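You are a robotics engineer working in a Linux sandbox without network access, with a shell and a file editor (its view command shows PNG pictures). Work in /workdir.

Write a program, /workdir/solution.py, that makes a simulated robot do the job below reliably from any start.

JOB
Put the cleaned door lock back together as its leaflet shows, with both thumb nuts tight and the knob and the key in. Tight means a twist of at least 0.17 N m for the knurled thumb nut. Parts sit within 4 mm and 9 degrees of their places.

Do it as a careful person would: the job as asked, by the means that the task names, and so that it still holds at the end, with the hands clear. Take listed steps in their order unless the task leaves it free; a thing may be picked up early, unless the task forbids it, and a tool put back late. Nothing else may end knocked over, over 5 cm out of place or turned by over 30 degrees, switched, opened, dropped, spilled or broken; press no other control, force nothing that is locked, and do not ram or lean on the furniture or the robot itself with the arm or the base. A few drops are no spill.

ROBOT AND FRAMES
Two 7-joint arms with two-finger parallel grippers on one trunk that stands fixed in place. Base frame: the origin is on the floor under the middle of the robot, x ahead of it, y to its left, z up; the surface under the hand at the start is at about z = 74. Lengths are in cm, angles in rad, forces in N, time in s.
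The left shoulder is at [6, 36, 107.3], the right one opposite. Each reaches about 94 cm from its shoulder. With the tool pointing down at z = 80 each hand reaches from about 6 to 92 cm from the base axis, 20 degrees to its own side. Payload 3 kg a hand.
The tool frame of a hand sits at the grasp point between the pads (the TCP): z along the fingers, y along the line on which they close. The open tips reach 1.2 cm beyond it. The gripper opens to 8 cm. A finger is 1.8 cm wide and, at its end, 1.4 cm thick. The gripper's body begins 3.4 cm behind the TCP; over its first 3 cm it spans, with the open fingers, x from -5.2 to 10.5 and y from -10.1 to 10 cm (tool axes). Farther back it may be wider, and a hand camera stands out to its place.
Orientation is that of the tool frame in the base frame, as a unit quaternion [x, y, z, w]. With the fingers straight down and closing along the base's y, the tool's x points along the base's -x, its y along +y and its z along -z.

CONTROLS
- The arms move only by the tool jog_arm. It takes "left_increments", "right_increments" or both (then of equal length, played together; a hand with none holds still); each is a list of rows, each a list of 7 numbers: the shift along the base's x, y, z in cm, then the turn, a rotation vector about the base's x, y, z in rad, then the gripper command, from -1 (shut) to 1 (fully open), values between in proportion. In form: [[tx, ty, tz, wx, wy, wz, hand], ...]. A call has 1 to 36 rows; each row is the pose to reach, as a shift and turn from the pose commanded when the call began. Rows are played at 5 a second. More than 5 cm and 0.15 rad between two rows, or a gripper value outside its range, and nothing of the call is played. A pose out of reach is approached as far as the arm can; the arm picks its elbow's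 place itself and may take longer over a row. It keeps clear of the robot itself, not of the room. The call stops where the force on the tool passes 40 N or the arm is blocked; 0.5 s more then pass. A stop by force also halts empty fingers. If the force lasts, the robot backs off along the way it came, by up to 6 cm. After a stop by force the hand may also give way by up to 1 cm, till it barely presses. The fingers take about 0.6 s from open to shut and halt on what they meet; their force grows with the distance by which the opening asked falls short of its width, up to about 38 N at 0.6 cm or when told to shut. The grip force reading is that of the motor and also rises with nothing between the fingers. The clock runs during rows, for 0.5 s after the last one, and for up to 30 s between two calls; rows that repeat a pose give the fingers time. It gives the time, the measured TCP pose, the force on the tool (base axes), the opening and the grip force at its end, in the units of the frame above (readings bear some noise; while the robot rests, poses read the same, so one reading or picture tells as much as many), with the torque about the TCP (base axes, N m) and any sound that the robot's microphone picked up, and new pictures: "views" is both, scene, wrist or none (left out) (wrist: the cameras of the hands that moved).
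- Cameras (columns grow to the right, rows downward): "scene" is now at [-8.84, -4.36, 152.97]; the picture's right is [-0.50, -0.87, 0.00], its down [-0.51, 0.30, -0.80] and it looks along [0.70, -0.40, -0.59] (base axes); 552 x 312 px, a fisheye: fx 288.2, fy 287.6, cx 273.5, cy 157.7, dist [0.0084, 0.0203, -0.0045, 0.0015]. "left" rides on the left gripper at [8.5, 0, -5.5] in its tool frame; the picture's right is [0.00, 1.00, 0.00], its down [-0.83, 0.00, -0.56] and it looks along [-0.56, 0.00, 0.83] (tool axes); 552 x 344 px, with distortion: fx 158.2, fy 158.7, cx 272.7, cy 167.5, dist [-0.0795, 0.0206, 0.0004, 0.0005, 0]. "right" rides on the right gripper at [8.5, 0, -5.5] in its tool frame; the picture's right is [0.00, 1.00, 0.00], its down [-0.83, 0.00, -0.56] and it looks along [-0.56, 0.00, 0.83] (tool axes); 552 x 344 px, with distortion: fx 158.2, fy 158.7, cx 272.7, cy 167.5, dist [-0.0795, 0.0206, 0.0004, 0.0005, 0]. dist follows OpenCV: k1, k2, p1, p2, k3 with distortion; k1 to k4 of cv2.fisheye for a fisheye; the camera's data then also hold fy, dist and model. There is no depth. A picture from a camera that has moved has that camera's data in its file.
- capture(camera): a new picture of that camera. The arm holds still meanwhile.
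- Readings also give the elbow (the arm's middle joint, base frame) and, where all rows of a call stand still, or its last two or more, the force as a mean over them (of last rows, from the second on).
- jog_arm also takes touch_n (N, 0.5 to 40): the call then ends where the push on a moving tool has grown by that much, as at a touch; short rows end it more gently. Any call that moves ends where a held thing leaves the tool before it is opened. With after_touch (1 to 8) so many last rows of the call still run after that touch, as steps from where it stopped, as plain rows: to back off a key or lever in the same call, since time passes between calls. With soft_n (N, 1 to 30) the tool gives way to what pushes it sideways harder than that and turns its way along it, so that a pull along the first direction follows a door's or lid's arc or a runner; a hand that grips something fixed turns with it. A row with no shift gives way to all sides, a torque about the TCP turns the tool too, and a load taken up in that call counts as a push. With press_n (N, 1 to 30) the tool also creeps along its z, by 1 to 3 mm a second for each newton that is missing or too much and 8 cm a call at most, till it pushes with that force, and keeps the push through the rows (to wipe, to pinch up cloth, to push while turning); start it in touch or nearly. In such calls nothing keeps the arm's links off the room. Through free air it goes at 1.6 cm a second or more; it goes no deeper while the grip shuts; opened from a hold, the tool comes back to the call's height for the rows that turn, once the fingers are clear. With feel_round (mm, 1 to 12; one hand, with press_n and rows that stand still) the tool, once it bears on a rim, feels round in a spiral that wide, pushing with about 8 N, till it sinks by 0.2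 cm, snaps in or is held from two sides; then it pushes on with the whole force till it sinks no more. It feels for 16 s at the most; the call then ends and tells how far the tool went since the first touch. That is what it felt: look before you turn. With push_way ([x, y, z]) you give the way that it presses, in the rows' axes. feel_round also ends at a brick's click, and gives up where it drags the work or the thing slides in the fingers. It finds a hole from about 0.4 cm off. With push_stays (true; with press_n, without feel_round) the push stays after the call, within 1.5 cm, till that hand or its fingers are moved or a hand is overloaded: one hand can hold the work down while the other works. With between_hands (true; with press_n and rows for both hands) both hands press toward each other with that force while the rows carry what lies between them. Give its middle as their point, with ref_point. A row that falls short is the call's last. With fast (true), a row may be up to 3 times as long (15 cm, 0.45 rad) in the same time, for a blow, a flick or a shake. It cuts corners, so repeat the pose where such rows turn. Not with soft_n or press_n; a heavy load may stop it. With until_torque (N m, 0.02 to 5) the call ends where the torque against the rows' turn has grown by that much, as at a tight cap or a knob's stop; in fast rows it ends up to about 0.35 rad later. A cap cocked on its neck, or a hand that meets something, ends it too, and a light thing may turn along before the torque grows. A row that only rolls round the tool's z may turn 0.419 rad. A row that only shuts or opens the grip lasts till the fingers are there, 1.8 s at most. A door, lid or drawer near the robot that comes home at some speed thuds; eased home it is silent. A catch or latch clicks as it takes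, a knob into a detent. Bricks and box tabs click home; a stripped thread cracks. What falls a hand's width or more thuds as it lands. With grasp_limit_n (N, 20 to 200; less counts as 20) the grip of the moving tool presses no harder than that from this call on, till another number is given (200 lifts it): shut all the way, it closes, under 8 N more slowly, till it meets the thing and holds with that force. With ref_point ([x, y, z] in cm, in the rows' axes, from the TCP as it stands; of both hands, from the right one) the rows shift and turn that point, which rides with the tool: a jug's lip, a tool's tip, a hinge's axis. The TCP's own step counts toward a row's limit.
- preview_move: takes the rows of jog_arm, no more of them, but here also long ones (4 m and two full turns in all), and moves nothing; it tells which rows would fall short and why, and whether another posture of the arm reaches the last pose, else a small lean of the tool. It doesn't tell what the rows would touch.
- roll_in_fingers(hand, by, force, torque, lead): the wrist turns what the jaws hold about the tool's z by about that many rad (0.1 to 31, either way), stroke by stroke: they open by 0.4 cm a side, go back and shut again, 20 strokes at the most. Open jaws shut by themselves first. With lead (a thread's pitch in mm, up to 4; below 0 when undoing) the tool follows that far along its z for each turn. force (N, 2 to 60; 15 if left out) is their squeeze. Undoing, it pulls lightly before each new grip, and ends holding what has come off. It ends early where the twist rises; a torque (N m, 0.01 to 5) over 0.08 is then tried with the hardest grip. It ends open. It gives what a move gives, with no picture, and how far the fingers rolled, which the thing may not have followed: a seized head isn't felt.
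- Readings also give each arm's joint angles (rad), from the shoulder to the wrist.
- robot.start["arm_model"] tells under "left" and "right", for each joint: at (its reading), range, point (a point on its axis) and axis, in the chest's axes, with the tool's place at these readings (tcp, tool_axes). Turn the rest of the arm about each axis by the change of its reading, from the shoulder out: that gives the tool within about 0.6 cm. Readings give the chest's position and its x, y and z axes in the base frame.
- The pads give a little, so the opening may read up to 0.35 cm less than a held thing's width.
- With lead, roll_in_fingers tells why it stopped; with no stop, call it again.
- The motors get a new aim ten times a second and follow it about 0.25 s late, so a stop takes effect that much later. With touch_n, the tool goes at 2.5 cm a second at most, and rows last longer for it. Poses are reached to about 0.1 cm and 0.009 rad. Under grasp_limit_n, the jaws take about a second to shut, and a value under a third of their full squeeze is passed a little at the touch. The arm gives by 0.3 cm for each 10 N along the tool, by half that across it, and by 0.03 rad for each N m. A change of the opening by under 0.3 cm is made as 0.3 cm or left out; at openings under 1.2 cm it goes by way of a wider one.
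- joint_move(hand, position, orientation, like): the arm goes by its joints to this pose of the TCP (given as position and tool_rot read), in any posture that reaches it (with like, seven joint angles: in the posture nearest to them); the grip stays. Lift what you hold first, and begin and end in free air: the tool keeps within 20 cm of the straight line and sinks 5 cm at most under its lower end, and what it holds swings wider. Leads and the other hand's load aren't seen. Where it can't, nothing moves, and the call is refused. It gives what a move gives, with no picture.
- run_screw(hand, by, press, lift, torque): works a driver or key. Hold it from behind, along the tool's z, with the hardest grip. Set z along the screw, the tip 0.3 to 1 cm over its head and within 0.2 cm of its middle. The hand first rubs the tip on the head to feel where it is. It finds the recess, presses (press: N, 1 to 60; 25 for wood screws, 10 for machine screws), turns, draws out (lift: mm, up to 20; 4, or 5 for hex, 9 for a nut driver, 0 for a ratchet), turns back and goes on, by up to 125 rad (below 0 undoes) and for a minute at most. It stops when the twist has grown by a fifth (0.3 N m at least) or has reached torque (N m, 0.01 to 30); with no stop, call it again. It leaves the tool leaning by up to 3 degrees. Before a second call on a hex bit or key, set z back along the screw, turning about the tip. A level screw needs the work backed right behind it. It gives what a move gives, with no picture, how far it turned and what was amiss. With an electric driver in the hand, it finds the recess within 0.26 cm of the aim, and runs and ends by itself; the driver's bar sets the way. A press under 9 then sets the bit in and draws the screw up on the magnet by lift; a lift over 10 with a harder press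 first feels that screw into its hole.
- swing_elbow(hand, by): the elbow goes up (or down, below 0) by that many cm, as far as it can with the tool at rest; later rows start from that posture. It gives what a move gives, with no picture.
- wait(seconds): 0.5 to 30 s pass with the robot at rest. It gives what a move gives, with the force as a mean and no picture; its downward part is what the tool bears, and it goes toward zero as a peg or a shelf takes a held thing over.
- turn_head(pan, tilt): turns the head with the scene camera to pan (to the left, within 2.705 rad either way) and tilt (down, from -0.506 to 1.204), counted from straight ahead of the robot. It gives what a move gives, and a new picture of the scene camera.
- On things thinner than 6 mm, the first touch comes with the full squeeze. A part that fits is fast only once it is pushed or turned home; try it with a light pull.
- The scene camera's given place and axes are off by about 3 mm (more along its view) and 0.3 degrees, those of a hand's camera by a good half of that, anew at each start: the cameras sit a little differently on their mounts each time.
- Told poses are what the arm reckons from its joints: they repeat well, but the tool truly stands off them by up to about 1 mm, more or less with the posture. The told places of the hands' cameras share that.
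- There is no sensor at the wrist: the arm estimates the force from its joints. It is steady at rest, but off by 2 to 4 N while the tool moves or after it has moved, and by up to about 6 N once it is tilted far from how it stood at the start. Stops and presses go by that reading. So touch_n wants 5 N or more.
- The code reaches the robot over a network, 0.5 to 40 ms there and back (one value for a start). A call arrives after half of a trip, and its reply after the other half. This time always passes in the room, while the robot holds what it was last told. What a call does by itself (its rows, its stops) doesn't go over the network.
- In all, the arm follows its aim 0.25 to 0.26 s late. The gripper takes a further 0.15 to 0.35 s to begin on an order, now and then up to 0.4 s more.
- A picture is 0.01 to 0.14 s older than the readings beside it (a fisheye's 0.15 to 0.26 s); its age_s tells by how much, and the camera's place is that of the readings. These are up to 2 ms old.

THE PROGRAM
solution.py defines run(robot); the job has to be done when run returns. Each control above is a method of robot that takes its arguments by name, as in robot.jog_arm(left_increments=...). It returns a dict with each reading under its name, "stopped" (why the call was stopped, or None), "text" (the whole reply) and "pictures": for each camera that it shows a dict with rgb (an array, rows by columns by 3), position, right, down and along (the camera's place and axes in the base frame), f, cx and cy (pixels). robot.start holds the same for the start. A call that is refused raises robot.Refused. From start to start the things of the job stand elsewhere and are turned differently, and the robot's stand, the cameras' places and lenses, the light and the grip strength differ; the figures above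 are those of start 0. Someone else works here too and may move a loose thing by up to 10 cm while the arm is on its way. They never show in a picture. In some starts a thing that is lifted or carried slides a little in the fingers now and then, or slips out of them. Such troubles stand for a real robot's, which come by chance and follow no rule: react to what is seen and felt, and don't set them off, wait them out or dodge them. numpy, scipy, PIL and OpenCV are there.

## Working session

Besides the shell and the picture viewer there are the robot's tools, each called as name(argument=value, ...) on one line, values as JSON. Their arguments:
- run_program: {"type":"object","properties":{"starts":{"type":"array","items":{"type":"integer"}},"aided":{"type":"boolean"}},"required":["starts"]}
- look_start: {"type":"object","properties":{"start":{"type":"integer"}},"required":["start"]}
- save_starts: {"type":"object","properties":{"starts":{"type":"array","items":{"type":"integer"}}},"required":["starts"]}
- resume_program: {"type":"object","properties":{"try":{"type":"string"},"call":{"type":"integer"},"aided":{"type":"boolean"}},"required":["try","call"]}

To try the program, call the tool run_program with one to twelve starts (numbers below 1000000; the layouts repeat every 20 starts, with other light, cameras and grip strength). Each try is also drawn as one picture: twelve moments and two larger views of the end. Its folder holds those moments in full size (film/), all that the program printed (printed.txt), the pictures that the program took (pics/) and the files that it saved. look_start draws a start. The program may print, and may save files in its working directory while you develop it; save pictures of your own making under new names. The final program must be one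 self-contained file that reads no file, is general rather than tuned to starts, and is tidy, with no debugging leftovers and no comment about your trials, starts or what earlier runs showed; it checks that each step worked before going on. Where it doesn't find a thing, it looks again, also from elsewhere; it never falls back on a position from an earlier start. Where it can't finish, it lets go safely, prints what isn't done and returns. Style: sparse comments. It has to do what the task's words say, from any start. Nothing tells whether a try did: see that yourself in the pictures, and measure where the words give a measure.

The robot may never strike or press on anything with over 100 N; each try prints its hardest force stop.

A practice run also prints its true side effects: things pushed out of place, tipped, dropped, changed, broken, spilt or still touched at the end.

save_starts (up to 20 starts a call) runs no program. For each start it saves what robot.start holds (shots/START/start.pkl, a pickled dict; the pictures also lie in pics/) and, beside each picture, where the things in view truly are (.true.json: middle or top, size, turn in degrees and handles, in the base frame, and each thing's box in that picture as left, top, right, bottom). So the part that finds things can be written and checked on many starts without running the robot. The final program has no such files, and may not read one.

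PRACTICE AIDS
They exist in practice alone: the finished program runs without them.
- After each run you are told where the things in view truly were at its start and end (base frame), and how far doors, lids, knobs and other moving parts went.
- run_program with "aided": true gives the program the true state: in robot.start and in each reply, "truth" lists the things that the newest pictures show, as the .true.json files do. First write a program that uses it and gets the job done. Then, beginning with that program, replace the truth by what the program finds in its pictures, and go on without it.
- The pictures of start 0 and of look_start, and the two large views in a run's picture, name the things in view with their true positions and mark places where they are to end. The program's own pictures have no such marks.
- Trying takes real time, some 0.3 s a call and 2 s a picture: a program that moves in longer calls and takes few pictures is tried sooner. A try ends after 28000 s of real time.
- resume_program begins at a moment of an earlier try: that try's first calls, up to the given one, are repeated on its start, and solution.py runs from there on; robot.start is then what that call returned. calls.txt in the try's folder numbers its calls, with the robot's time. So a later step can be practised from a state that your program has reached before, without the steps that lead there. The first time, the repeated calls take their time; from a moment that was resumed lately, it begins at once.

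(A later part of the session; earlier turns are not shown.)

```bash
cd /workdir && cat src/b_shapes.py src/c_vision.py src/c_w_search.py
```

```text
# The lock's frame lies under the middle of the case, with the bolts' heads toward -x and the latch at +y.
# The board's frame is the same while the case stands where it was found.
FLOOR, SEAT, LEDGE, RIM, STUD_TOP = 0.3, 0.4, 2.0, 2.3, 3.0
STUDS = ((-5.0, 0.7), (5.4, -2.4))
PIN, HUB, KEYHOLE = (0.7, -1.6), (2.2, 2.4), (-1.4, -3.8)
TABLE, HOME = -0.9, np.eye(4)
KNOB_HOLDER, KEY_HOLDER = (14.8, 3.2), (22.6, 3.2)
BRASS_REST, COPPER_REST, COVER_REST = (15, -6), (15, -12), (-18, 6.5)

CASE = Shape(
    Prism(0, FLOOR, box(-7.5, 7.5, -5, 5)),
    Prism(FLOOR, RIM, np.array([(-7.5, -3.0), (-7.5, -5), (7.5, -5), (7.5, 5), (-7.5, 5), (-7.5, 3.4), (-7.15, 3.4),
                                (-7.15, 4.65), (7.15, 4.65), (7.15, -4.65), (-7.15, -4.65), (-7.15, -3.0)])),
    Prism(FLOOR, RIM, box(-7.5, -7.15, -0.2, 1.4)),
    *[Prism(FLOOR, LEDGE, box(6.58, 7.15, 4.05, 4.65) * signs) for signs in itertools.product((1, -1), (1, -1))],
    *[Prism(FLOOR, LEDGE, disc(*stud, 0.47)) for stud in STUDS],
    *[Prism(LEDGE, STUD_TOP - 0.1, disc(*stud, 0.29)) for stud in STUDS],
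    Prism(FLOOR, 1.75, disc(*PIN, 0.27)),
    Prism(FLOOR, 0.43, disc(*HUB, 1.1), disc(*HUB, 0.9)),
    Prism(FLOOR, 0.4, disc(*KEYHOLE, 0.6), disc(*KEYHOLE, 0.42)),
    *[Prism(FLOOR, 0.7, box(-4.6, -4.1, 2.4 + 0.48 * s, 2.4 + 0.82 * s)) for s in (1, -1)],
    *[Prism(FLOOR, 0.55, box(4.9, 6.6, 2.4 + 0.63 * s, 2.4 + 0.92 * s)) for s in (1, -1)],
    spacing=0.12, cell=0.05)
DEAD_BOLT = Shape(
    Prism(0, 1.55, box(-5.5, -2.2, -1.28, 1.28)),
    Prism(0, 0.3, box(-2.2, 5.47, -1.1, 1.1), box(2.88, 4.72, -0.36, 0.36)),
    Prism(0.3, 1.23, disc(0.67, 0, 0.25)), spacing=0.1)
LEVER = Shape(Prism(
    0, 0.35, mirrored((-2.9, 1.0), (-2.82, 1.19), (-2.62, 1.28), (0.45, 1.28), (2.28, 0.83), (2.62, 0.62), (2.86, 0.2)),
    disc(1.98, 0, 0.33), mirrored((-2.1, 0.57), (-1.32, 0.57), (-1.32, 0.28), (-0.82, 0.28), (-0.82, 0.57), (-0.05, 0.57))))
LATCH = Shape(
    Prism(0, 1.55, np.array([(-6.4, -0.88), (-6.4, -0.35), (-5.33, 0.88), (-3.67, 0.88), (-3.67, -0.88)])),
    Prism(0, 1.07, box(-3.67, 1.77, -0.4, 0.4)),
    Prism(0, 0.82, box(1.77, 6.38, -2.02, 2.02), box(2.2, 5.83, -1.59, 1.59)), spacing=0.1)
FOLLOWER = Shape(
    Prism(0, 1.58, disc(0, 0, 0.82), box(-0.4, 0.4, -0.4, 0.4)),
    *[Prism(0.38, 0.92, box(-0.25, 0.25, 0.7 * s, 1.35 * s)) for s in (1, -1)], spacing=0.06)
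SPRING = Shape(Prism(-1.5, 1.5, disc(0, 0.6, 0.58), axis=0), spacing=0.06)
COVER = Shape(
    Prism(0, 0.28, box(-7.04, 7.04, -4.53, 4.53), *[disc(*stud, 0.33) for stud in STUDS], disc(*HUB, 0.57),
          disc(*KEYHOLE, 0.38), box(-2.68, -1.7, KEYHOLE[1] - 0.22, KEYHOLE[1] + 0.22)),
    Prism(0.28, 1.4, disc(*HUB, 1.39), disc(*HUB, 0.57)), spacing=0.12, cell=0.05)
NUT = Shape(Prism(0, 0.43, disc(0, 0, 0.72), disc(0, 0, 0.28)), Prism(0.43, 1.3, disc(0, 0, 1.19), disc(0, 0, 0.28)),
            spacing=0.06)
KEY = Shape(
    Prism(0, 4.6, disc(0, 0, 0.28)),
    Prism(-0.22, 0.22, disc(0, 5.6, 1.2), disc(0, 5.6, 0.72), axis=1),
    Prism(-0.12, 0.12, box(-1.2, -0.2, 0.3, 1.2), axis=1), spacing=0.06)
KNOB = Shape(
    Prism(0, 2.55, box(-0.35, 0.35, -0.35, 0.35)), Prism(2.55, 2.95, disc(0, 0, 1.03)),
    Prism(2.95, 3.8, disc(0, 0, 0.8)), Ball((0, 0, 5.0), (2.17, 2.17, 1.47)), spacing=0.06, painted=(2.5, np.inf))
KNOB_STEM = Shape(*KNOB.solids[:2], spacing=0.05)
HOLDERS = Shape(
    Prism(0, 3.0, box(-2.2, 2.2, -2.2, 2.2) + KNOB_HOLDER, disc(*KNOB_HOLDER, 0.6)),
    Prism(0, 2.0, box(-2.35, 2.35, -1.6, 1.6) + KEY_HOLDER),
    *[Prism(0, 0.95, box(x - 0.4, x + 0.4, -3.5, 3.5) + COVER_REST) for x in (-4, 4)],
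    *[Prism(0, 0.95, box(x - 0.38, x + 0.38, -0.9, 0.9) + rest) for x in (-1.35, 1.3) for rest in (BRASS_REST, COPPER_REST)],
    spacing=0.12, cell=0.08)
BOARD = Shape(Prism(TABLE, 0, box(-26.5, 26.5, -19.5, 13.5)), spacing=0.16, cell=0.15)


def ramp(value, low, high):
    return np.clip((value - low) / (high - low), 0, 1)


class View:
    """A picture from a hand's camera, with the state of that hand."""

    def __init__(self, picture, arm):
        self.arm, self.told_tool, self.hand = arm, arm.told, hand_boxes(arm.width)
        self.rgb, self.lens = picture["rgb"], picture["dist"]
        self.focal, self.middle = np.array([picture["f"], picture["fy"]]), np.array([picture["cx"], picture["cy"]])
        axes = Rotation.from_matrix(np.c_[picture["right"], picture["down"], picture["along"]]).as_matrix()
        self.told = frame(picture["position"], axes)

    @property
    def pose(self):
        return inv(self.arm.origin) @ self.told @ self.arm.mount

    @property
    def tool(self):
        return inv(self.arm.origin) @ self.told_tool

    @property
    def eye(self):
        return self.pose[:3, 3]

    def project(self, points):
        local = apply(inv(self.pose), points)
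        x, y = (np.clip(local[..., i] / np.maximum(local[..., 2], 1e-3), -3, 3) for i in (0, 1))
        k1, k2, p1, p2, k3 = self.lens
        square = x * x + y * y
        scale = 1 + square * (k1 + square * (k2 + square * k3))
        return self.middle + self.focal * np.stack([x * scale + 2 * p1 * x * y + p2 * (square + 2 * x * x),
                                                    y * scale + 2 * p2 * x * y + p1 * (square + 2 * y * y)], -1)

    def frames(self, pixels):
        return np.all((pixels > 3) & (pixels < [self.rgb.shape[1] - 4, 0.8 * self.rgb.shape[0]]), -1)

    def behind_fingers(self, points):
        start = apply(inv(self.tool), points)[:, None]
        rays = apply(inv(self.tool), self.eye) - start + 1e-9
        a, b = (self.hand[:6, 0] - 0.05 - start) / rays, (self.hand[:6, 1] + 0.05 - start) / rays
        return np.any(np.maximum(np.minimum(a, b).max(2), 0) < np.maximum(a, b).min(2), 1)

    def sees(self, points, things):
        seen = self.frames(self.project(points)) & ~self.behind_fingers(points)
        for shape, pose in things:
            seen[seen] = ~shape.hides(apply(inv(pose), points[seen]), apply(inv(pose), self.eye))
        return seen

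    @cached_property
    def features(self):
        red, green, blue = np.sqrt(cv2.GaussianBlur(self.rgb.astype(np.float32), (0, 0), 0.5) / 255 + 0.02).T
        return np.ascontiguousarray(np.array([(red + green + blue) / 3, 1.5 * (red - green), 1.5 * (green - blue)]).T)

    @cached_property
    def unblocked(self):
        mask = np.ones(self.rgb.shape[:2], np.float32)
        for low, high in self.hand[:6]:
            corners = self.project(apply(self.tool, list(itertools.product(*zip(low - 0.15, high + 0.15)))))
            cv2.fillConvexPoly(mask, cv2.convexHull(np.int32(corners)), 0)
        mask[int(0.8 * len(mask)):] = mask[:2] = mask[:, :2] = mask[:, -2:] = 0
        return mask

    @cached_property
    def colours(self):
        """How much each pixel looks like each material, judged against the wood."""
        red, green, blue = np.log(cv2.GaussianBlur(self.rgb.astype(np.float32), (0, 0), 0.7) + 8).transpose(2, 0, 1)
        tones, wood = np.dstack([red - green, green - blue, green]), np.array([0.15, 0.3, 4.9])
        for width in (0.14, 0.08):
            alike = np.all(np.abs(tones - wood) < [0.7 * width, width, 1.2], 2) & (self.unblocked > 0)
            wood = np.median(tones[alike], 0) if alike.sum() > 500 else wood
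        warm, yellow, light = (tones - np.float32(wood)).transpose(2, 0, 1)
        grey, blued = ramp(0.54 * warm - 0.84 * yellow, 0.05, 0.12), ramp(-yellow, 0.36, 0.46)
        brass = np.minimum(ramp(yellow, 0.12, 0.28), ramp(yellow - 2 * warm, -0.05, 0.15))
        copper, grey = ramp(warm - 0.4 * yellow, 0.14, 0.24), grey * (1 - blued)
        return dict(brass=brass, copper=copper, blue=blued,
                    steel=grey * ramp(light, -1.0, -0.6), black=grey * ramp(-light, 0.2, 0.6),
                    table=ramp(yellow / 3 - warm, 0.09, 0.13) * ramp(warm, -0.38, -0.32) * ramp(-yellow, 0, 0.05),
                    wood=ramp(yellow, -0.13, -0.08) * ramp(warm, -0.1, -0.06) * (1 - brass) * (1 - copper))

    def showing(self, material, shape=None):
        """For each pixel, the material it shows and how much it counts. Things far wider than a given shape hardly do."""
        shown, counted = self.colours[material] * self.unblocked, self.unblocked
        if shape is not None:
            reach = (np.median(shape.high - shape.low) / 2 + 0.7) * self.focal[0] / max(self.eye[2] - shape.high[2], 5)
            covered = (self.colours["wood"] + self.colours["table"]) * self.unblocked < 0.5
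            inner = cv2.distanceTransform(np.uint8(covered), cv2.DIST_L2, 3) > reach
            small = cv2.distanceTransform(np.uint8(~inner), cv2.DIST_L2, 3) > 1.25 * reach + 2
            shown, counted = shown * small, counted * np.float32(np.where(small | ~covered, 1, 0.3))
        return np.dstack([shown, counted])

    def outline(self, shape, pose, others):
        """The points of a shape's edges that this view should show, and the normals to them in the picture."""
        points, tangents = shape.edges(apply(inv(pose), self.eye))
        placed = apply(pose, points)
        along = self.project(apply(pose, points + 0.01 * tangents)) - self.project(placed)
        seen = self.sees(placed, others) & (np.linalg.norm(along, axis=1) > 0.02)
        return points[seen], unit(along[seen])[:, ::-1] * [-1, 1]

    def nearest_edges(self, pixels, normals, reach):
        """How far along each normal the picture has an edge, and how strong it is, from 0 to 1."""
        steps = np.arange(-reach - 1, reach + 1.01, 0.5)
        spots = pixels[:, None] + steps[:, None] * normals[:, None]
        profile = sum(sample(self.features, spots + side * normals[:, None, ::-1] * [-1, 1], cv2.INTER_CUBIC)
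                      for side in (-1, 0, 1)) / 3
        slope = np.linalg.norm(profile[:, 2:] - profile[:, :-2], axis=2)
        before, at, after, steps = slope[:, :-2], slope[:, 1:-1], slope[:, 2:], steps[2:-2]
        merit = ((at >= before) & (at >= after)) * np.minimum(at, 0.08) ** 0.7 * np.exp(-1.4 * (steps / reach) ** 2)
        best = np.arange(len(pixels)), merit.argmax(1)
        offset = steps[best[1]] + 0.25 * (before - after)[best] / np.minimum((before - 2 * at + after)[best], -1e-6)
        found = merit[best] > 0
        return offset * found, np.clip((at[best] - 0.008) / 0.04, 0, 1) * found


def sample(image, pixels, interpolation=cv2.INTER_LINEAR):
    flat = pixels.reshape(-1, 2).astype(np.float32)
    rows = np.resize(flat, (len(flat) // 1000 + 1, 1000, 2))
    values = cv2.remap(image, rows, None, interpolation, borderMode=cv2.BORDER_REPLICATE)
    return values.reshape(-1, *image.shape[2:])[:len(flat)].reshape(pixels.shape[:-1] + image.shape[2:])


FREE = np.array([3, 3, 3, 1, 1, 1.0])
UPRIGHT = np.array([3, 3, 3, 1e-5, 1e-5, 1])
LEVEL = np.array([3, 3, 1e-5, 1e-5, 1e-5, 1])
MOUNT_PLAY = np.array([0.2, 0.2, 0.2, 0.004, 0.004, 0.004])


def fit(shape, pose, views, play=FREE, axes=np.eye(3), others=(), reaches=(4, 3, 2, 1.5, 1.5), about=None, calibrate=None):
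    """Moves a shape till its edges lie on those in the views; returns its pose and the share of edges that do.

    play is the doubt in the pose, as shifts along and turns about axes through the shape's point about.
    calibrate is an arm whose camera is fitted too.
    """
    basis = np.kron(np.eye(2), axes)
    doubt = np.r_[play, MOUNT_PLAY] if calibrate else play
    gone, support = np.zeros(len(doubt)), 0.0
    for reach in reaches:
        matches = []
        for view in views:
            points, normals = view.outline(shape, pose, others)
            if len(points):
                pixels = view.project(apply(pose, points))
                offsets, strength = view.nearest_edges(pixels, normals, reach)
                matches.append((view, points, normals, pixels + offsets[:, None] * normals, strength))
        if not matches:
            return pose, 0.0
        for _ in range(3):
            centre, rows, errors = apply(pose, shape.centre if about is None else about), [], []
            for view, points, normals, targets, _ in matches:
                placed = apply(pose, points)
                pixels = view.project(placed)
                slope = np.sum((view.project(placed + 0.01 * np.eye(3)[:, None]) - pixels) * normals, 2).T / 0.01
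                row = np.c_[slope, np.cross(placed - centre, slope)] @ basis
                if calibrate:
                    own = np.c_[slope, np.cross(placed - view.eye, slope)] @ np.kron(np.eye(2), view.pose[:3, :3])
                    row = np.c_[row, -own]
                rows.append(row * doubt)
                errors.append(np.sum((targets - pixels) * normals, 1))
            rows, errors = np.vstack(rows), np.concatenate(errors)
            strength = np.concatenate([match[4] for match in matches])
            weighted = rows.T * strength ** 2 / (1 + (4 * errors / reach) ** 2)
            step = np.linalg.solve(weighted @ rows + np.eye(len(doubt)), weighted @ errors - gone)
            gone += step
            pose = twisted(pose, basis @ (step * doubt)[:6], centre)
            if calibrate:
                calibrate.mount = calibrate.mount @ twisted(np.eye(4), (step * doubt)[6:], np.zeros(3))
        support = float(np.mean(strength * np.exp(-(errors / 0.7) ** 2)))
    return pose, support


def calibrate(arm, views, lock, others):
    """Finds how a hand's camera sits on its mount, and where the arm takes the lock to be, from views of the case."""
    results = []
    for shift in np.vstack([np.zeros(3), 0.35 * np.eye(3), -0.35 * np.eye(3)]):
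        arm.mount = frame(shift)
        results.append((*fit(CASE, lock, views, LEVEL, others=others, reaches=(6, 4, 3, 2), calibrate=arm), arm.mount))
    seen, _, arm.mount = max(results, key=SCORE)
    seen, support = fit(CASE, seen, views, LEVEL, others=others, reaches=(2, 1.5, 1.5), calibrate=arm)
    stripes = np.array([(0.88, y, z) for y in (-5.47, -4.97, 4.97, 5.47) for z in np.linspace(-0.4, 0.8, 8)])
    for _ in range(3):
        errors = []
        for view in views:
            offsets, strength = view.nearest_edges(view.project(apply(view.tool, stripes)), np.tile(X[:2], (32, 1)), 2.5)
            errors.append(np.where(strength > 0.3, offsets, np.nan).reshape(4, -1))
        aside = np.nanmean(np.nanmedian(np.hstack(errors), 1)) * np.linalg.norm(CAMERA) / views[0].focal[0]
        arm.mount = arm.mount @ frame(-X * aside)
    seen, _ = fit(CASE, seen, views, LEVEL, others=others, reaches=(1.5, 1.5))
    arm.origin = arm.origin @ seen @ inv(lock)
    return support


def case_guesses(view, span, count, cell=0.25):
    """Poses at which a view from above shows something like the case: a dark rim with light around it."""
    line = np.arange(-span, span, cell)
    grid = np.stack(np.meshgrid(line, line, [RIM / 2], indexing="ij"), -1)[:, :, 0]
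    dark = sample(view.showing("black")[..., 0], view.project(grid))
    near = np.stack(np.meshgrid(*[np.arange(-11, 11.1, cell)] * 2, indexing="ij"), -1)
    guesses = []
    for yaw in np.arange(0, np.pi, rad(6)):
        out = (np.abs(near @ turn(Z * yaw)[:2, :2]) - CASE.high[:2]).max(2)
        rim, around = (out < 0) & (out > -0.8), (out > 0.8) & (out < 2)
        response = cv2.filter2D(dark, -1, rim / rim.sum() - around / around.sum())
        for at in np.argwhere((response > 0.3) & (response == ndimage.maximum_filter(response, 25))):
            guesses.append((response[tuple(at)], grid[tuple(at)] * [1, 1, 0], yaw))
    guesses = sorted(guesses, key=lambda guess: -guess[0])[:count]
    return [frame(spot, turn(Z * (yaw + flip))) for _, spot, yaw in guesses for flip in (0, np.pi)]


class Hull:
    """How much each cell of a block of space shows one material in all the views."""

    def __init__(self, views, material, low, high, cell, shape=None):
        self.low, self.cell = low, cell
        self.grid = np.stack(np.meshgrid(*[np.arange(a, b, cell) for a, b in zip(low, high)], indexing="ij"), -1)
        steepness = np.array([unit(view.eye - self.grid[:, :, :1] * [1, 1, 0])[..., 2:] ** 3 for view in views])
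        shown, counted = sum(weight * sample(view.showing(material, shape), view.project(self.grid))
                             for view, weight in zip(views, steepness / steepness.max(0))).transpose(3, 0, 1, 2)
        self.values = (shown / np.maximum(counted, min(len(views), 1.5))) ** 2

    def at(self, points):
        return ndimage.map_coordinates(self.values, np.moveaxis((points - self.low) / self.cell, -1, 0), order=1)

    def match(self, shape, axes, centres):
        """For many poses at once: the material on the shape's upper side, less that just beside it."""
        points, normals, beside = shape.probes
        up = axes[:, 2] @ normals.T
        inside, outside = (self.at(centres[:, None] + (points + gap * normals) @ axes.transpose(0, 2, 1))
                           for gap in (-0.1, 0.55))
        return (np.average(inside, 1, shape.paints(points + shape.centre) * (np.maximum(up, 0) + 0.1))
                - 0.8 * np.average(outside, 1, beside * (1 - up ** 2) + 1e-6))

    def search(self, shape, ground, allowed, count, lifts):
        """Likely poses of the shape, the best first. ground gives the height under points; the shape may lie lifts over it."""
        rng = np.random.default_rng(0)
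        top = self.values.max(2)
        odds = (top * (1.05 - ndimage.uniform_filter(top, round(7 / self.cell))) ** 2 * allowed(self.grid[:, :, 0])).ravel()
        spots = self.grid[:, :, 0].reshape(-1, 3)[rng.choice(len(odds), count, p=(odds + 1e-9) / (odds + 1e-9).sum())]
        spots[:, 2] = rng.choice(lifts, count)
        odd = rng.random(count) < 0.5
        turns = Rotation.from_rotvec(Z * rng.uniform(0, 2 * np.pi, (count, 1)))
        turns = turns * Rotation.from_rotvec(odd[:, None] * rng.normal(size=(count, 3)) * rng.choice([0.4, 1.5], (count, 1)))

        def rate(turns, spots):
            axes, centres = turns.as_matrix(), spots * [1, 1, 0]
            placed = centres[:, None] + shape.probes[0] @ axes.transpose(0, 2, 1)
            centres[:, 2] = (ground(placed) - placed[..., 2]).max(1) + spots[:, 2]
            return self.match(shape, axes, centres) - 0.06 * spots[:, 2] - 0.06 * odd - ~allowed(centres), centres

        merit, centres = rate(turns, spots)
        for size in np.geomspace(1, 0.12, 30):
            spin = size * rng.normal(size=(count, 3)) * np.where(odd[:, None], 1, Z) * min(0.6, 1.6 / shape.radius)
            new_turns = Rotation.from_rotvec(spin) * turns
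            new_spots = spots + size * rng.normal(size=(count, 3)) * (0.4 + 0.15 * shape.radius) * [1, 1, 0.4]
            new_spots[:, 2] = np.clip(new_spots[:, 2], 0, max(lifts) + 1)
            new_merit, new_centres = rate(new_turns, new_spots)
            better = new_merit > merit
            turns[better], spots[better] = new_turns[better], new_spots[better]
            merit[better], centres[better] = new_merit[better], new_centres[better]
        order = np.argsort(-merit)
        return [frame(centre - axes @ shape.centre, axes) for centre, axes in zip(centres[order], turns.as_matrix()[order])]
```

```bash
cd /workdir && cat src/e_parts.py src/f_scene.py
```

```text
def spins(axis, count, about=(0, 0, 0)):
    return [twisted(HOME, np.r_[0, 0, 0, axis * 2 * np.pi * i / count], np.array(about)) for i in range(count)]


def grips_at(points, closings, approaches, widths, depths, costs, aside=0.0, askew=np.eye(3)):
    """Ways to hold a part: the tool's pose in the part's frame as it comes and as it holds, the width and a cost.

    depths tell how far the points lie beyond the TCP; askew is a turn of the tool that shutting the jaws takes out.
    """
    grips = np.recarray(len(closings), [("tool", float, (4, 4)), ("holding", float, (4, 4)), ("width", float), ("cost", float)])
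    axes = np.stack([np.cross(closings, approaches), closings, approaches], -1)
    offsets = np.outer(aside, X) - np.outer(depths, Z)
    for poses, turned in ((grips.holding, axes), (grips.tool, axes @ askew)):
        poses[:] = HOME
        poses[:, :3, :3], poses[:, :3, 3] = turned, points + (turned @ offsets[..., None])[..., 0]
    grips.width, grips.cost = widths, costs
    return grips


def from_above(point, closing, width, depth, pitches=(0,), turns=2, cost=0.0):
    closings = np.repeat([spin[:3, :3] @ closing for spin in spins(Z, turns)], len(pitches), 0)
    pitches = np.tile(rad(pitches), turns)
    approaches = Rotation.from_rotvec(closings * pitches[:, None]).apply(-Z)
    return grips_at(point, closings, approaches, width, depth, cost + 4 * np.abs(pitches))


def pinches(points, closings, width, cost=0.0):
    return [(np.array(point, float), closing, width, cost) for point in points for closing in closings]


def around(axis, start):
    return [turn(axis * rad(by)) @ start for by in range(0, 180, 10)]


class Part:
    """A loose part. place is where it belongs and entry the height of its underside when it starts to go in.

    grips are fit for putting it in, and holds are lines through it at whose ends it may be pinched to move it about.
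    alike are the turns that leave it the same, stand is a pose that the board offers it, and least is the merit
    that a sighting of it must have.
    """

    def __init__(self, name, shape, material, place, entry, grips, holds=(), alike=(HOME,), stand=None, least=0.68):
        self.name, self.shape, self.material, self.place, self.entry = name, shape, material, frame(place), entry
        self.grips, self.holds, self.alike = np.hstack(grips).view(np.recarray), holds, alike
        self.stand = None if stand is None else frame(stand)
        self.tall, self.least = bool(shape.high[2] > 3), least
        self.pose, self.merit, self.not_at, self.rolled = None, 0.0, [], 0.0
        self.sure = self.astray = self.fitted = False

    def carrying(self, rng, count=40000):
        """Many grips from above on the part as it lies, some shallow, off the middle or askew."""
        points, closings, widths, costs = (np.array(column) for column in zip(*self.holds))
        up = self.pose[2, :3]
        odds = np.maximum(0.8 - np.abs(closings @ up), 1e-6) ** 2
        chosen = rng.choice(len(odds), count, p=odds / odds.sum())
        closings = closings[chosen] * rng.choice([-1, 1], (count, 1))
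        pitches = rng.uniform(-1, 1, (count, 1)) * rng.choice([0.2, 0.95], (count, 1))
        approaches = Rotation.from_rotvec(closings * pitches).apply(unit(closings * (closings @ up)[:, None] - up + 1e-9))
        depths = rng.uniform(0.3, 1.05, count)
        aside, roll, yaw = (rng.uniform(-1, 1, (count, 3)) * (rng.random((count, 3)) < 0.5) * [0.6, 0.4, 0.25]).T
        costs = (costs[chosen] + 2 * np.maximum(0, depths - 0.6) + 6 * np.maximum(0, depths - 0.9)
                 + 2 * np.abs(aside) + 4 * np.abs(roll) + 5 * np.abs(yaw))
        askew = Rotation.from_rotvec(np.outer(roll, X) + np.outer(yaw, Z)).as_matrix()
        return grips_at(points[chosen], closings, approaches, widths[chosen], depths, costs, aside, askew)

    def allows(self, grip, opening):
        """Whether the hand keeps clear of the part, both open and, but for the pads, shut."""
        for tool, width in ((grip.tool, opening - 0.25), (grip.holding, grip.width + 0.24)):
            points, boxes = apply(inv(tool), self.shape.skin)[:, None], hand_boxes(width)
            if np.any(np.all((points > boxes[:, 0]) & (points < boxes[:, 1]), 2)):
                return False
        return True

    @property
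    def centre(self):
        return apply(self.pose, self.shape.centre)

    def on_stand(self, pose):
        return (self.stand is not None and np.linalg.norm((pose - self.stand)[:3, 3]) < 0.6
                and self.nearest(pose, self.stand)[:3, :3].trace() > 2.9)

    def righted(self, pose):
        return max((pose @ turned for turned in self.alike), key=lambda other: round(other[2, 2], 3))

    def nearest(self, pose, to):
        """Of the poses that look like this one, that which is least turned from another."""
        return max((pose @ turned for turned in self.alike), key=lambda other: np.sum(other[:3, :3] * to[:3, :3]))

    def apart(self, a, b):
        probes = self.shape.probes[0][:16] + self.shape.centre
        return np.linalg.norm(apply(self.nearest(a, b), probes) - apply(b, probes), axis=1).max()


def lock_parts():
    """The parts, in the leaflet's order."""
    # At the higher slants the knob's ball hides its spindle from the hand's camera.
    slants = (0, 12, -12, 24, -24, 36, -36, 48, -48, 60, -60)
    lever = dict(grips=[from_above(point, closing, width, depth, cost=cost + extra)
                        for point, closing, width, cost in (((-1.2, 0, 0.17), Y, 2.56, 0), ((0, 0, 0.17), X, 5.76, 1))
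                        for depth, extra in ((0.95, 0), (1.1, 0.7))],
                 holds=pinches([(-2, 0, 0.22), (-1.2, 0, 0.22), (-0.2, 0, 0.22), (-1.2, 0, 0.13)], [Y], 2.56)
                 + pinches([(0, 0, 0.22), (0, 0, 0.13)], [X], 5.76, 0.5),
                 alike=spins(X, 2, LEVER.centre))
    # The cover hangs level only if the jaws shut about along the line from its boss to its middle.
    balanced = [(np.array([*HUB, 0.9]), turn(Z * rad(45 + by)) @ X, 2.78, abs(by) / 10)
                for by in (0, 10, -10, 20, -20)]
    nut = dict(grips=[from_above((0, 0, 0.87), Y, 2.38, 0.6, turns=24)], alike=spins(Z, 24),
               holds=pinches([(0, 0, 0.75), (0, 0, 1.0)], around(Z, X), 2.38)
               + pinches([(0, 0, 0.65), *[(*(0.5 * way[:2] * s), 0.65) for way in (X, Y) for s in (1, -1)]], [Z], 1.3, 1))
    return [
        Part("dead bolt", DEAD_BOLT, "blue", (-3.67, -1.6, SEAT), RIM, [from_above((-4.95, 0, 0.85), Y, 2.56, 0.6)],
             pinches([(x, 0, z) for x in (-4.8, -3.8, -2.8) for z in (0.5, 1.1)], [Y], 2.56)
             + pinches([(-1, 0, 0.2), (0.3, 0, 0.2)], [Y], 2.2, 1)
             + pinches([(-3.85, y, 1.15) for y in (-0.7, 0, 0.7)], [X], 3.3, 1)
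             + pinches([(-3.4, y, 0.77) for y in (-0.7, 0, 0.7)], [Z], 1.55, 1)),
        Part("brass lever", LEVER, "brass", (-1.28, -1.6, 0.8), 1.75, stand=(*BRASS_REST, 1), **lever),
        Part("copper lever", LEVER, "copper", (-1.28, -1.6, 1.17), 1.75, stand=(*COPPER_REST, 1), **lever),
        Part("latch", LATCH, "brass", (-2.54, 2.4, SEAT), RIM, [from_above((0.1, 0, 0.7), Y, 0.8, 0.85)],
             pinches([(x, 0, z) for x in (-2, -0.7, 0.5) for z in (0.35, 0.7)], [Y], 0.8)
             + pinches([(-4.2, 0, 0.5), (-4.2, 0, 1.1)], [Y], 1.76, 1.5) + pinches([(2.3, 0, 0.45)], [Y], 4.04, 1)
             + pinches([(4.07, y, z) for y in (-1.6, 1.6) for z in (0.3, 0.55)], [X], 4.61, 1)
             + pinches([(-0.8, 0, 0.53)], [Z], 1.07, 1)),
        Part("follower", FOLLOWER, "brass", (*HUB, SEAT), 1.25, [from_above((0, 0, 1.32), Y, 1.64, 0.93, turns=24)],
             pinches([(0, 0, 0.25), (0, 0, 0.8), (0, 0, 1.32)], around(Z, X), 1.64)
             + 4 * pinches([(0, 0, 0.7)], [Y], 2.7, 0.5)
             + 2 * pinches([(x, y, 0.79) for x in (-0.35, 0.35) for y in (-0.35, 0.35)], [Z], 1.58, 0.5), spins(Z, 2)),
        Part("spring", SPRING, "steel", (5.5, 2.4, SEAT), 1.25, [from_above((-0.3, 0, 0.6), Y, 1.16, 0.9)],
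             pinches([(x, 0, 0.6) for x in (-0.8, 0, 0.8)], around(X, Y), 1.16) + 5 * pinches([(0, 0, 0.6)], [X], 3.0, 1.5),
             [a @ b for a in spins(X, 72, SPRING.centre) for b in spins(Z, 2)], least=0.5),
        Part("cover", COVER, "black", (0, 0, 2.08), STUD_TOP,
             [from_above(point, closing, width, 0.66, cost=cost) for point, closing, width, cost in balanced], balanced, stand=(*COVER_REST, 1)),
        Part("first nut", NUT, "steel", (*STUDS[0], 2.36), STUD_TOP, **nut),
        Part("second nut", NUT, "steel", (*STUDS[1], 2.36), STUD_TOP, **nut),
        Part("key", KEY, "steel", (*KEYHOLE, SEAT), 2.35,
             [from_above((0, 0, 5.6), Y, 0.44, 0.35, slants), from_above((0, 0, 5.6), X, 2.4, 0.7, slants, cost=2)],
             3 * pinches([(0, 0, 5.6)], [X], 2.4) + 3 * pinches([(0, 0, 5.6)], [Y], 0.44)
             + pinches([(0, 0, 3.4), (0, 0, 2.3)], around(Z, X)[::3], 0.56, 1),
             stand=(*KEY_HOLDER, 0), least=0.5),
        Part("knob", KNOB, "brass", (*HUB, 0.85), 3.4, [from_above((0, 0, 4.95), Y, 4.4, 0.34, [slant], 24, cost=2.5 * (slant > 12)) for slant in slants],
             pinches([(0, 0, 4.95)], around(Z, X), 4.4), spins(Z, 4), (*KNOB_HOLDER, 0.3), least=0.6)]


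class Heights:
    """How high things stand over each spot of the table."""

    CELL, LOW, SIZE = 0.1, np.array([-52, -36]), (1040, 760)

    def __init__(self, values=None):
        self.values = np.full(self.SIZE, TABLE, np.float32) if values is None else values
        self.widened = {}

    @classmethod
    def cells(cls, points):
        cells = np.rint((points[..., :2] - cls.LOW) / cls.CELL).astype(int)
        return tuple(np.clip(cells[..., i], 0, cls.SIZE[i] - 1) for i in (0, 1))

    def adding(self, things):
        values = self.values.copy()
        for shape, pose in things:
            points = apply(pose, shape.shell)
            np.maximum.at(values, self.cells(points), np.float32(points[:, 2]))
        return Heights(values)

    def at(self, points, margin=0.0):
        if margin not in self.widened:
            size = 2 * round(margin / self.CELL) + 1
            self.widened[margin] = cv2.dilate(self.values, cv2.getStructuringElement(cv2.MORPH_ELLIPSE, (size, size)))
        return self.widened[margin][self.cells(points)]

    def gap(self, points, margin=0.0):
        return (points[:, 2] - self.at(points, margin)).min()

    def gaps(self, piece, tools, openings, margin):
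        points = hand_points()[piece]
        spread, wide, clear = (0, 0.25 + 2 * margin, 0.15 + margin) if piece == "body" else (0.5, margin, 0.05)
        local = points + spread * np.reshape(openings, (-1, 1, 1)) * np.sign(points) * Y
        placed = local @ tools[:, :3, :3].transpose(0, 2, 1) + tools[:, None, :3, 3]
        return (placed[..., 2] - self.at(placed, wide)).min(1) - clear

    def room(self, tool, opening, margin, fingers=True):
        """How far the hand could come down before it is too near to something."""
        return min(self.gaps(piece, tool[None], opening, margin)[0] for piece in (hand_points() if fingers else ["body"]))

    def fits(self, tools, openings, margin):
        """At which of many poses the hand has room."""
        free = np.ones(len(tools), bool)
        for piece in hand_points():
            free[free] = self.gaps(piece, tools[free], openings[free], margin) > 0
        return free


class Scene:
    """What lies where, in the board's frame. lock is the pose of the case, which stands loose."""

    def __init__(self):
        self.parts, self.lock = lock_parts(), HOME
        self.bare = Heights()
        corners = Heights.cells(np.array([BOARD.low, BOARD.high]))
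        self.bare.values[tuple(slice(low, high + 1) for low, high in corners)] = 0
        self.mark_surroundings(np.zeros(Heights.SIZE, bool))

    @property
    def loose(self):
        return [part for part in self.parts if not part.fitted]

    def named(self, name):
        return next(part for part in self.parts if part.name == name)

    def place(self, part):
        return self.lock @ part.place

    def things(self, *but):
        return [(CASE, self.lock)] + [(p.shape, p.pose) for p in self.parts if p.pose is not None and p not in but]

    def blockers(self, *but):
        return self.things(*but) + [(HOLDERS, HOME), (BOARD, HOME)]

    def heights(self, *but, hopeful=False):
        return (self.low_sided if hopeful else self.fixed).adding(self.things(*but))

    def move_lock(self, lock):
        for part in self.parts:
            if part.fitted:
                part.pose = lock @ inv(self.lock) @ part.pose
        self.lock = lock

    def mark_surroundings(self, around):
        """Things behind the board count as leaning back like the leaflet; those beside it as high or, in hope, as low."""
        depth = cv2.distanceTransform(np.uint8(around), cv2.DIST_L2, 3) * Heights.CELL
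        x, y = np.meshgrid(*[low + Heights.CELL * np.arange(size) for low, size in zip(Heights.LOW, Heights.SIZE)],
                           indexing="ij")
        behind = (y > BOARD.high[1]) & (np.abs(x) < BOARD.high[0] + 1)
        self.around = around
        self.fixed, self.low_sided = (
            Heights(np.float32(np.where(around, np.where(behind, TABLE + 2.1 * depth, beside), self.bare.values)))
            .adding([(HOLDERS, HOME)]) for beside in (7.5, 2.0))

    def map_surroundings(self, views, cell=0.4):
        """Marks where large things cover the table beside and behind the board."""
        high = Heights.LOW + Heights.CELL * np.array(Heights.SIZE)
        hull = Hull(views, "table", np.r_[Heights.LOW, TABLE], np.r_[high, TABLE + 0.1], cell)
        x, y = hull.grid[:, :, 0, 0], hull.grid[:, :, 0, 1]
        covered = (hull.values[..., 0] < 0.03) & (y > BOARD.low[1] - 1)
        covered &= (np.abs(x) > BOARD.high[0] + 0.8) | (y > BOARD.high[1] + 0.8)
        covered = ndimage.binary_closing(np.pad(covered, 12, "edge"), np.ones((4, 4)))
        covered = ndimage.binary_opening(covered, np.ones((12, 12)))[12:-12, 12:-12]
        self.mark_surroundings(cv2.resize(np.uint8(covered), Heights.SIZE[::-1], interpolation=cv2.INTER_NEAREST) > 0)

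    def hull(self, part, views, low, high, cell, astray=False):
        """Where the part's material shows, known things aside. A part astray may lie in or on other things."""
        top = 4.0 + 3.4 * part.tall + 1.5 * astray
        hull = Hull(views, part.material, np.r_[low, TABLE], np.r_[high, top], cell, None if astray else part.shape)
        if astray:
            known = Heights().adding(self.things(part, *[p for p in self.parts if p.material != part.material])[1:])
            hull.values[hull.grid[..., 2] < known.at(hull.grid, 0.2)] = 0
        else:
            hull.values[Heights().adding(self.things(part)).at(hull.grid, 0.5) > TABLE + 0.01] = 0
        return hull

    def locate(self, part, views, hull, allowed, blockers, guesses=(), count=300, astray=False):
        """The pose that explains the views best, and how well."""
        shape, rng, effort = part.shape, np.random.default_rng(0), 3 if astray else 1

        def refined(pose, play=FREE):
            centre = apply(pose, shape.centre)
            seeing = [view for view in views if sample(view.unblocked, view.project(centre[None]))[0] > 0.5]
            seeing = sorted(seeing, key=lambda view: np.linalg.norm(view.eye - centre))[:6 if astray else 4]
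            near = [(other, at) for other, at in blockers
                    if np.linalg.norm(apply(at, other.centre) - centre) < other.radius + shape.radius + 6]
            pose, support = fit(shape, pose, seeing, play, others=near, reaches=(5, 3.5, 2.5, 1.5, 1.5))
            pose, centre = part.righted(pose), apply(pose, shape.centre)
            sunk = max(0, -self.bare.gap(apply(pose, shape.skin)) - 0.15)
            colour = hull.match(shape, pose[None, :3, :3], centre[None])[0]
            shown = max((view.sees(apply(pose, shape.skin[:60]), near).mean() for view in seeing), default=0)
            return pose, support + 0.5 * colour + 0.15 * part.on_stand(pose) - sunk - 2 * max(0, 0.4 - shown) - ~allowed(centre)

        guesses = [pose for pose in (*guesses, part.stand) if pose is not None and allowed(apply(pose, shape.centre))]
        for pose in hull.search(shape, self.bare.at, allowed, count * effort, (0, 0.4, 1, 2.3) if astray else (0, 0, 1)):
            if len(guesses) < 9 * effort and all(part.apart(pose, other) > 0.6 for other in guesses):
                guesses.append(pose)
        best = max(map(refined, guesses), key=SCORE)
        for _ in range(6 * effort):
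            twist = rng.normal(size=6) * np.repeat([0.25, min(0.3, 0.4 / shape.radius)], 3)
            best = max(best, refined(twisted(best[0], twist, apply(best[0], shape.centre))), key=SCORE)
        for flip in (spins(axis, 2, shape.centre)[1] for axis in (X, Y)):
            best = max(best, refined(best[0] @ flip), key=SCORE)
        if angle(best[0][:3, 2], Z) < rad(14):
            level = twisted(best[0], np.r_[0, 0, 0, rotvec(aligning(best[0][:3, 2], Z))], apply(best[0], shape.centre))
            level = refined(level, UPRIGHT)
            ground = part.stand[2, 3] if part.on_stand(level[0]) else self.bare.at(apply(level[0], shape.skin)).max()
            if abs(level[0][2, 3] - ground) < 0.25:
                level = refined(shifted(level[0], Z * (ground - level[0][2, 3])), LEVEL)[0], level[1]
            best = level if level[1] > best[1] - (0.2 if shape in (KNOB, NUT) else 0.05) else best
        return best

    def survey(self, views, parts, sought=None):
        """Finds the parts anew in views of the whole board: large ones first, and of the small ones that sought."""
        for part in parts:
            part.pose, part.sure = None, False
        for part in sorted(parts, key=lambda p: (p.stand is None, -max(p.shape.radius, 2), p is not sought, -p.least)):
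            def allowed(points):
                free = ~self.around[Heights.cells(points)] & (self.bare.at(points, 9.0) > TABLE / 2)
                for spot in part.not_at:
                    free &= np.linalg.norm(points[..., :2] - spot[:2], axis=-1) > 1.5
                return free

            hull = self.hull(part, views, BOARD.low[:2] - 11, BOARD.high[:2] + 11, 0.3)
            part.pose, part.merit = self.locate(part, views, hull, allowed, self.blockers(part), count=800)

    def inspect(self, part, views, astray=False):
        """The pose of a part near where it is thought to be, and how well that explains the views."""
        spot, reach = part.centre[:2], 7 if astray else 3

        def allowed(points):
            return np.linalg.norm(points[..., :2] - spot, axis=-1) < reach

        span = part.shape.radius + reach
        evidence = views, self.hull(part, views, spot - span, spot + span, 0.2, astray), allowed, self.blockers(part)
        pose, merit = self.locate(part, *evidence, [part.pose], astray=astray)
        if part.shape is SPRING and not astray and self.locate(self.named("first nut"), *evidence)[1] > merit:
            return pose, 0.0
        return pose, merit

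    def gone(self, part, views):
        """Whether the views should show the part where it is thought to be, and don't."""
        points = part.shape.probes[0] + part.shape.centre
        points, shares = apply(part.pose, points[part.shape.paints(points)]), []
        for view in views:
            seen = view.sees(points, self.blockers())
            if seen.sum() >= 15 and np.linalg.norm(view.eye - part.centre) < 28:
                shares.append(sample(view.colours[part.material], view.project(points[seen])).mean())
        return bool(shares) and max(shares) < 0.12

    def follow_lock(self, views):
        """Finds the case again, where it was or elsewhere; tells whether it did."""
        def refined(guess, reaches=(5, 3, 2, 1.5)):
            others = [(p.shape, guess @ inv(self.lock) @ p.pose if p.fitted else p.pose) for p in self.parts if p.pose is not None]
            return fit(CASE, guess, views, LEVEL, others=others, reaches=reaches)

        best = refined(self.lock)
        if best[1] < 0.45:
            guesses = [guess for view in views for guess in case_guesses(view, 20, 4) if guess[:3, 0] @ self.lock[:3, 0] > 0]
            best = max([best] + [refined(guess, (9, 7, 5, 3, 2, 1.5)) for guess in guesses], key=SCORE)
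        for _ in range(3):
            support = best[1]
            best = max([best] + [refined(best[0] @ frame(0.35 * way)) for way in (X, -X, Y, -Y)], key=SCORE)
            if best[1] < support + 0.01:
                break
        if best[1] > 0.3:
            self.move_lock(best[0])
        return best[1] > 0.3

    def seating(self, part, views):
        """How a part lies at its place, how sure that is, and whether it sits there as it should."""
        place, others = self.place(part), self.blockers(part)
        level = fit(part.shape, place, views, LEVEL, others=others)
        free = max((fit(part.shape, guess, views, others=others) for guess in (part.pose, level[0])), key=SCORE)
        pose, support = level if level[1] > min(0.45, free[1] - 0.05) else free
        return pose, support, support > 0.2 and self.sits(part, pose)

    def sits(self, part, pose):
        """Whether a pose is near enough to the part's place. The knob's heading doesn't show once it is in."""
        place, shape = self.place(part), part.shape
        off = apply(pose, shape.centre) - apply(place, shape.centre)
        turned = np.linalg.norm(twist_between(place, part.nearest(pose, place))[3:5 if shape is KNOB else 6])
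        height, limit = (0.13, rad(2.5)) if shape is COVER else (0.3, rad(10 if shape.radius < 2.3 else 7))
        return np.hypot(*off[:2]) < 0.27 + 0.08 * part.tall and abs(off[2]) < height and turned < limit
```

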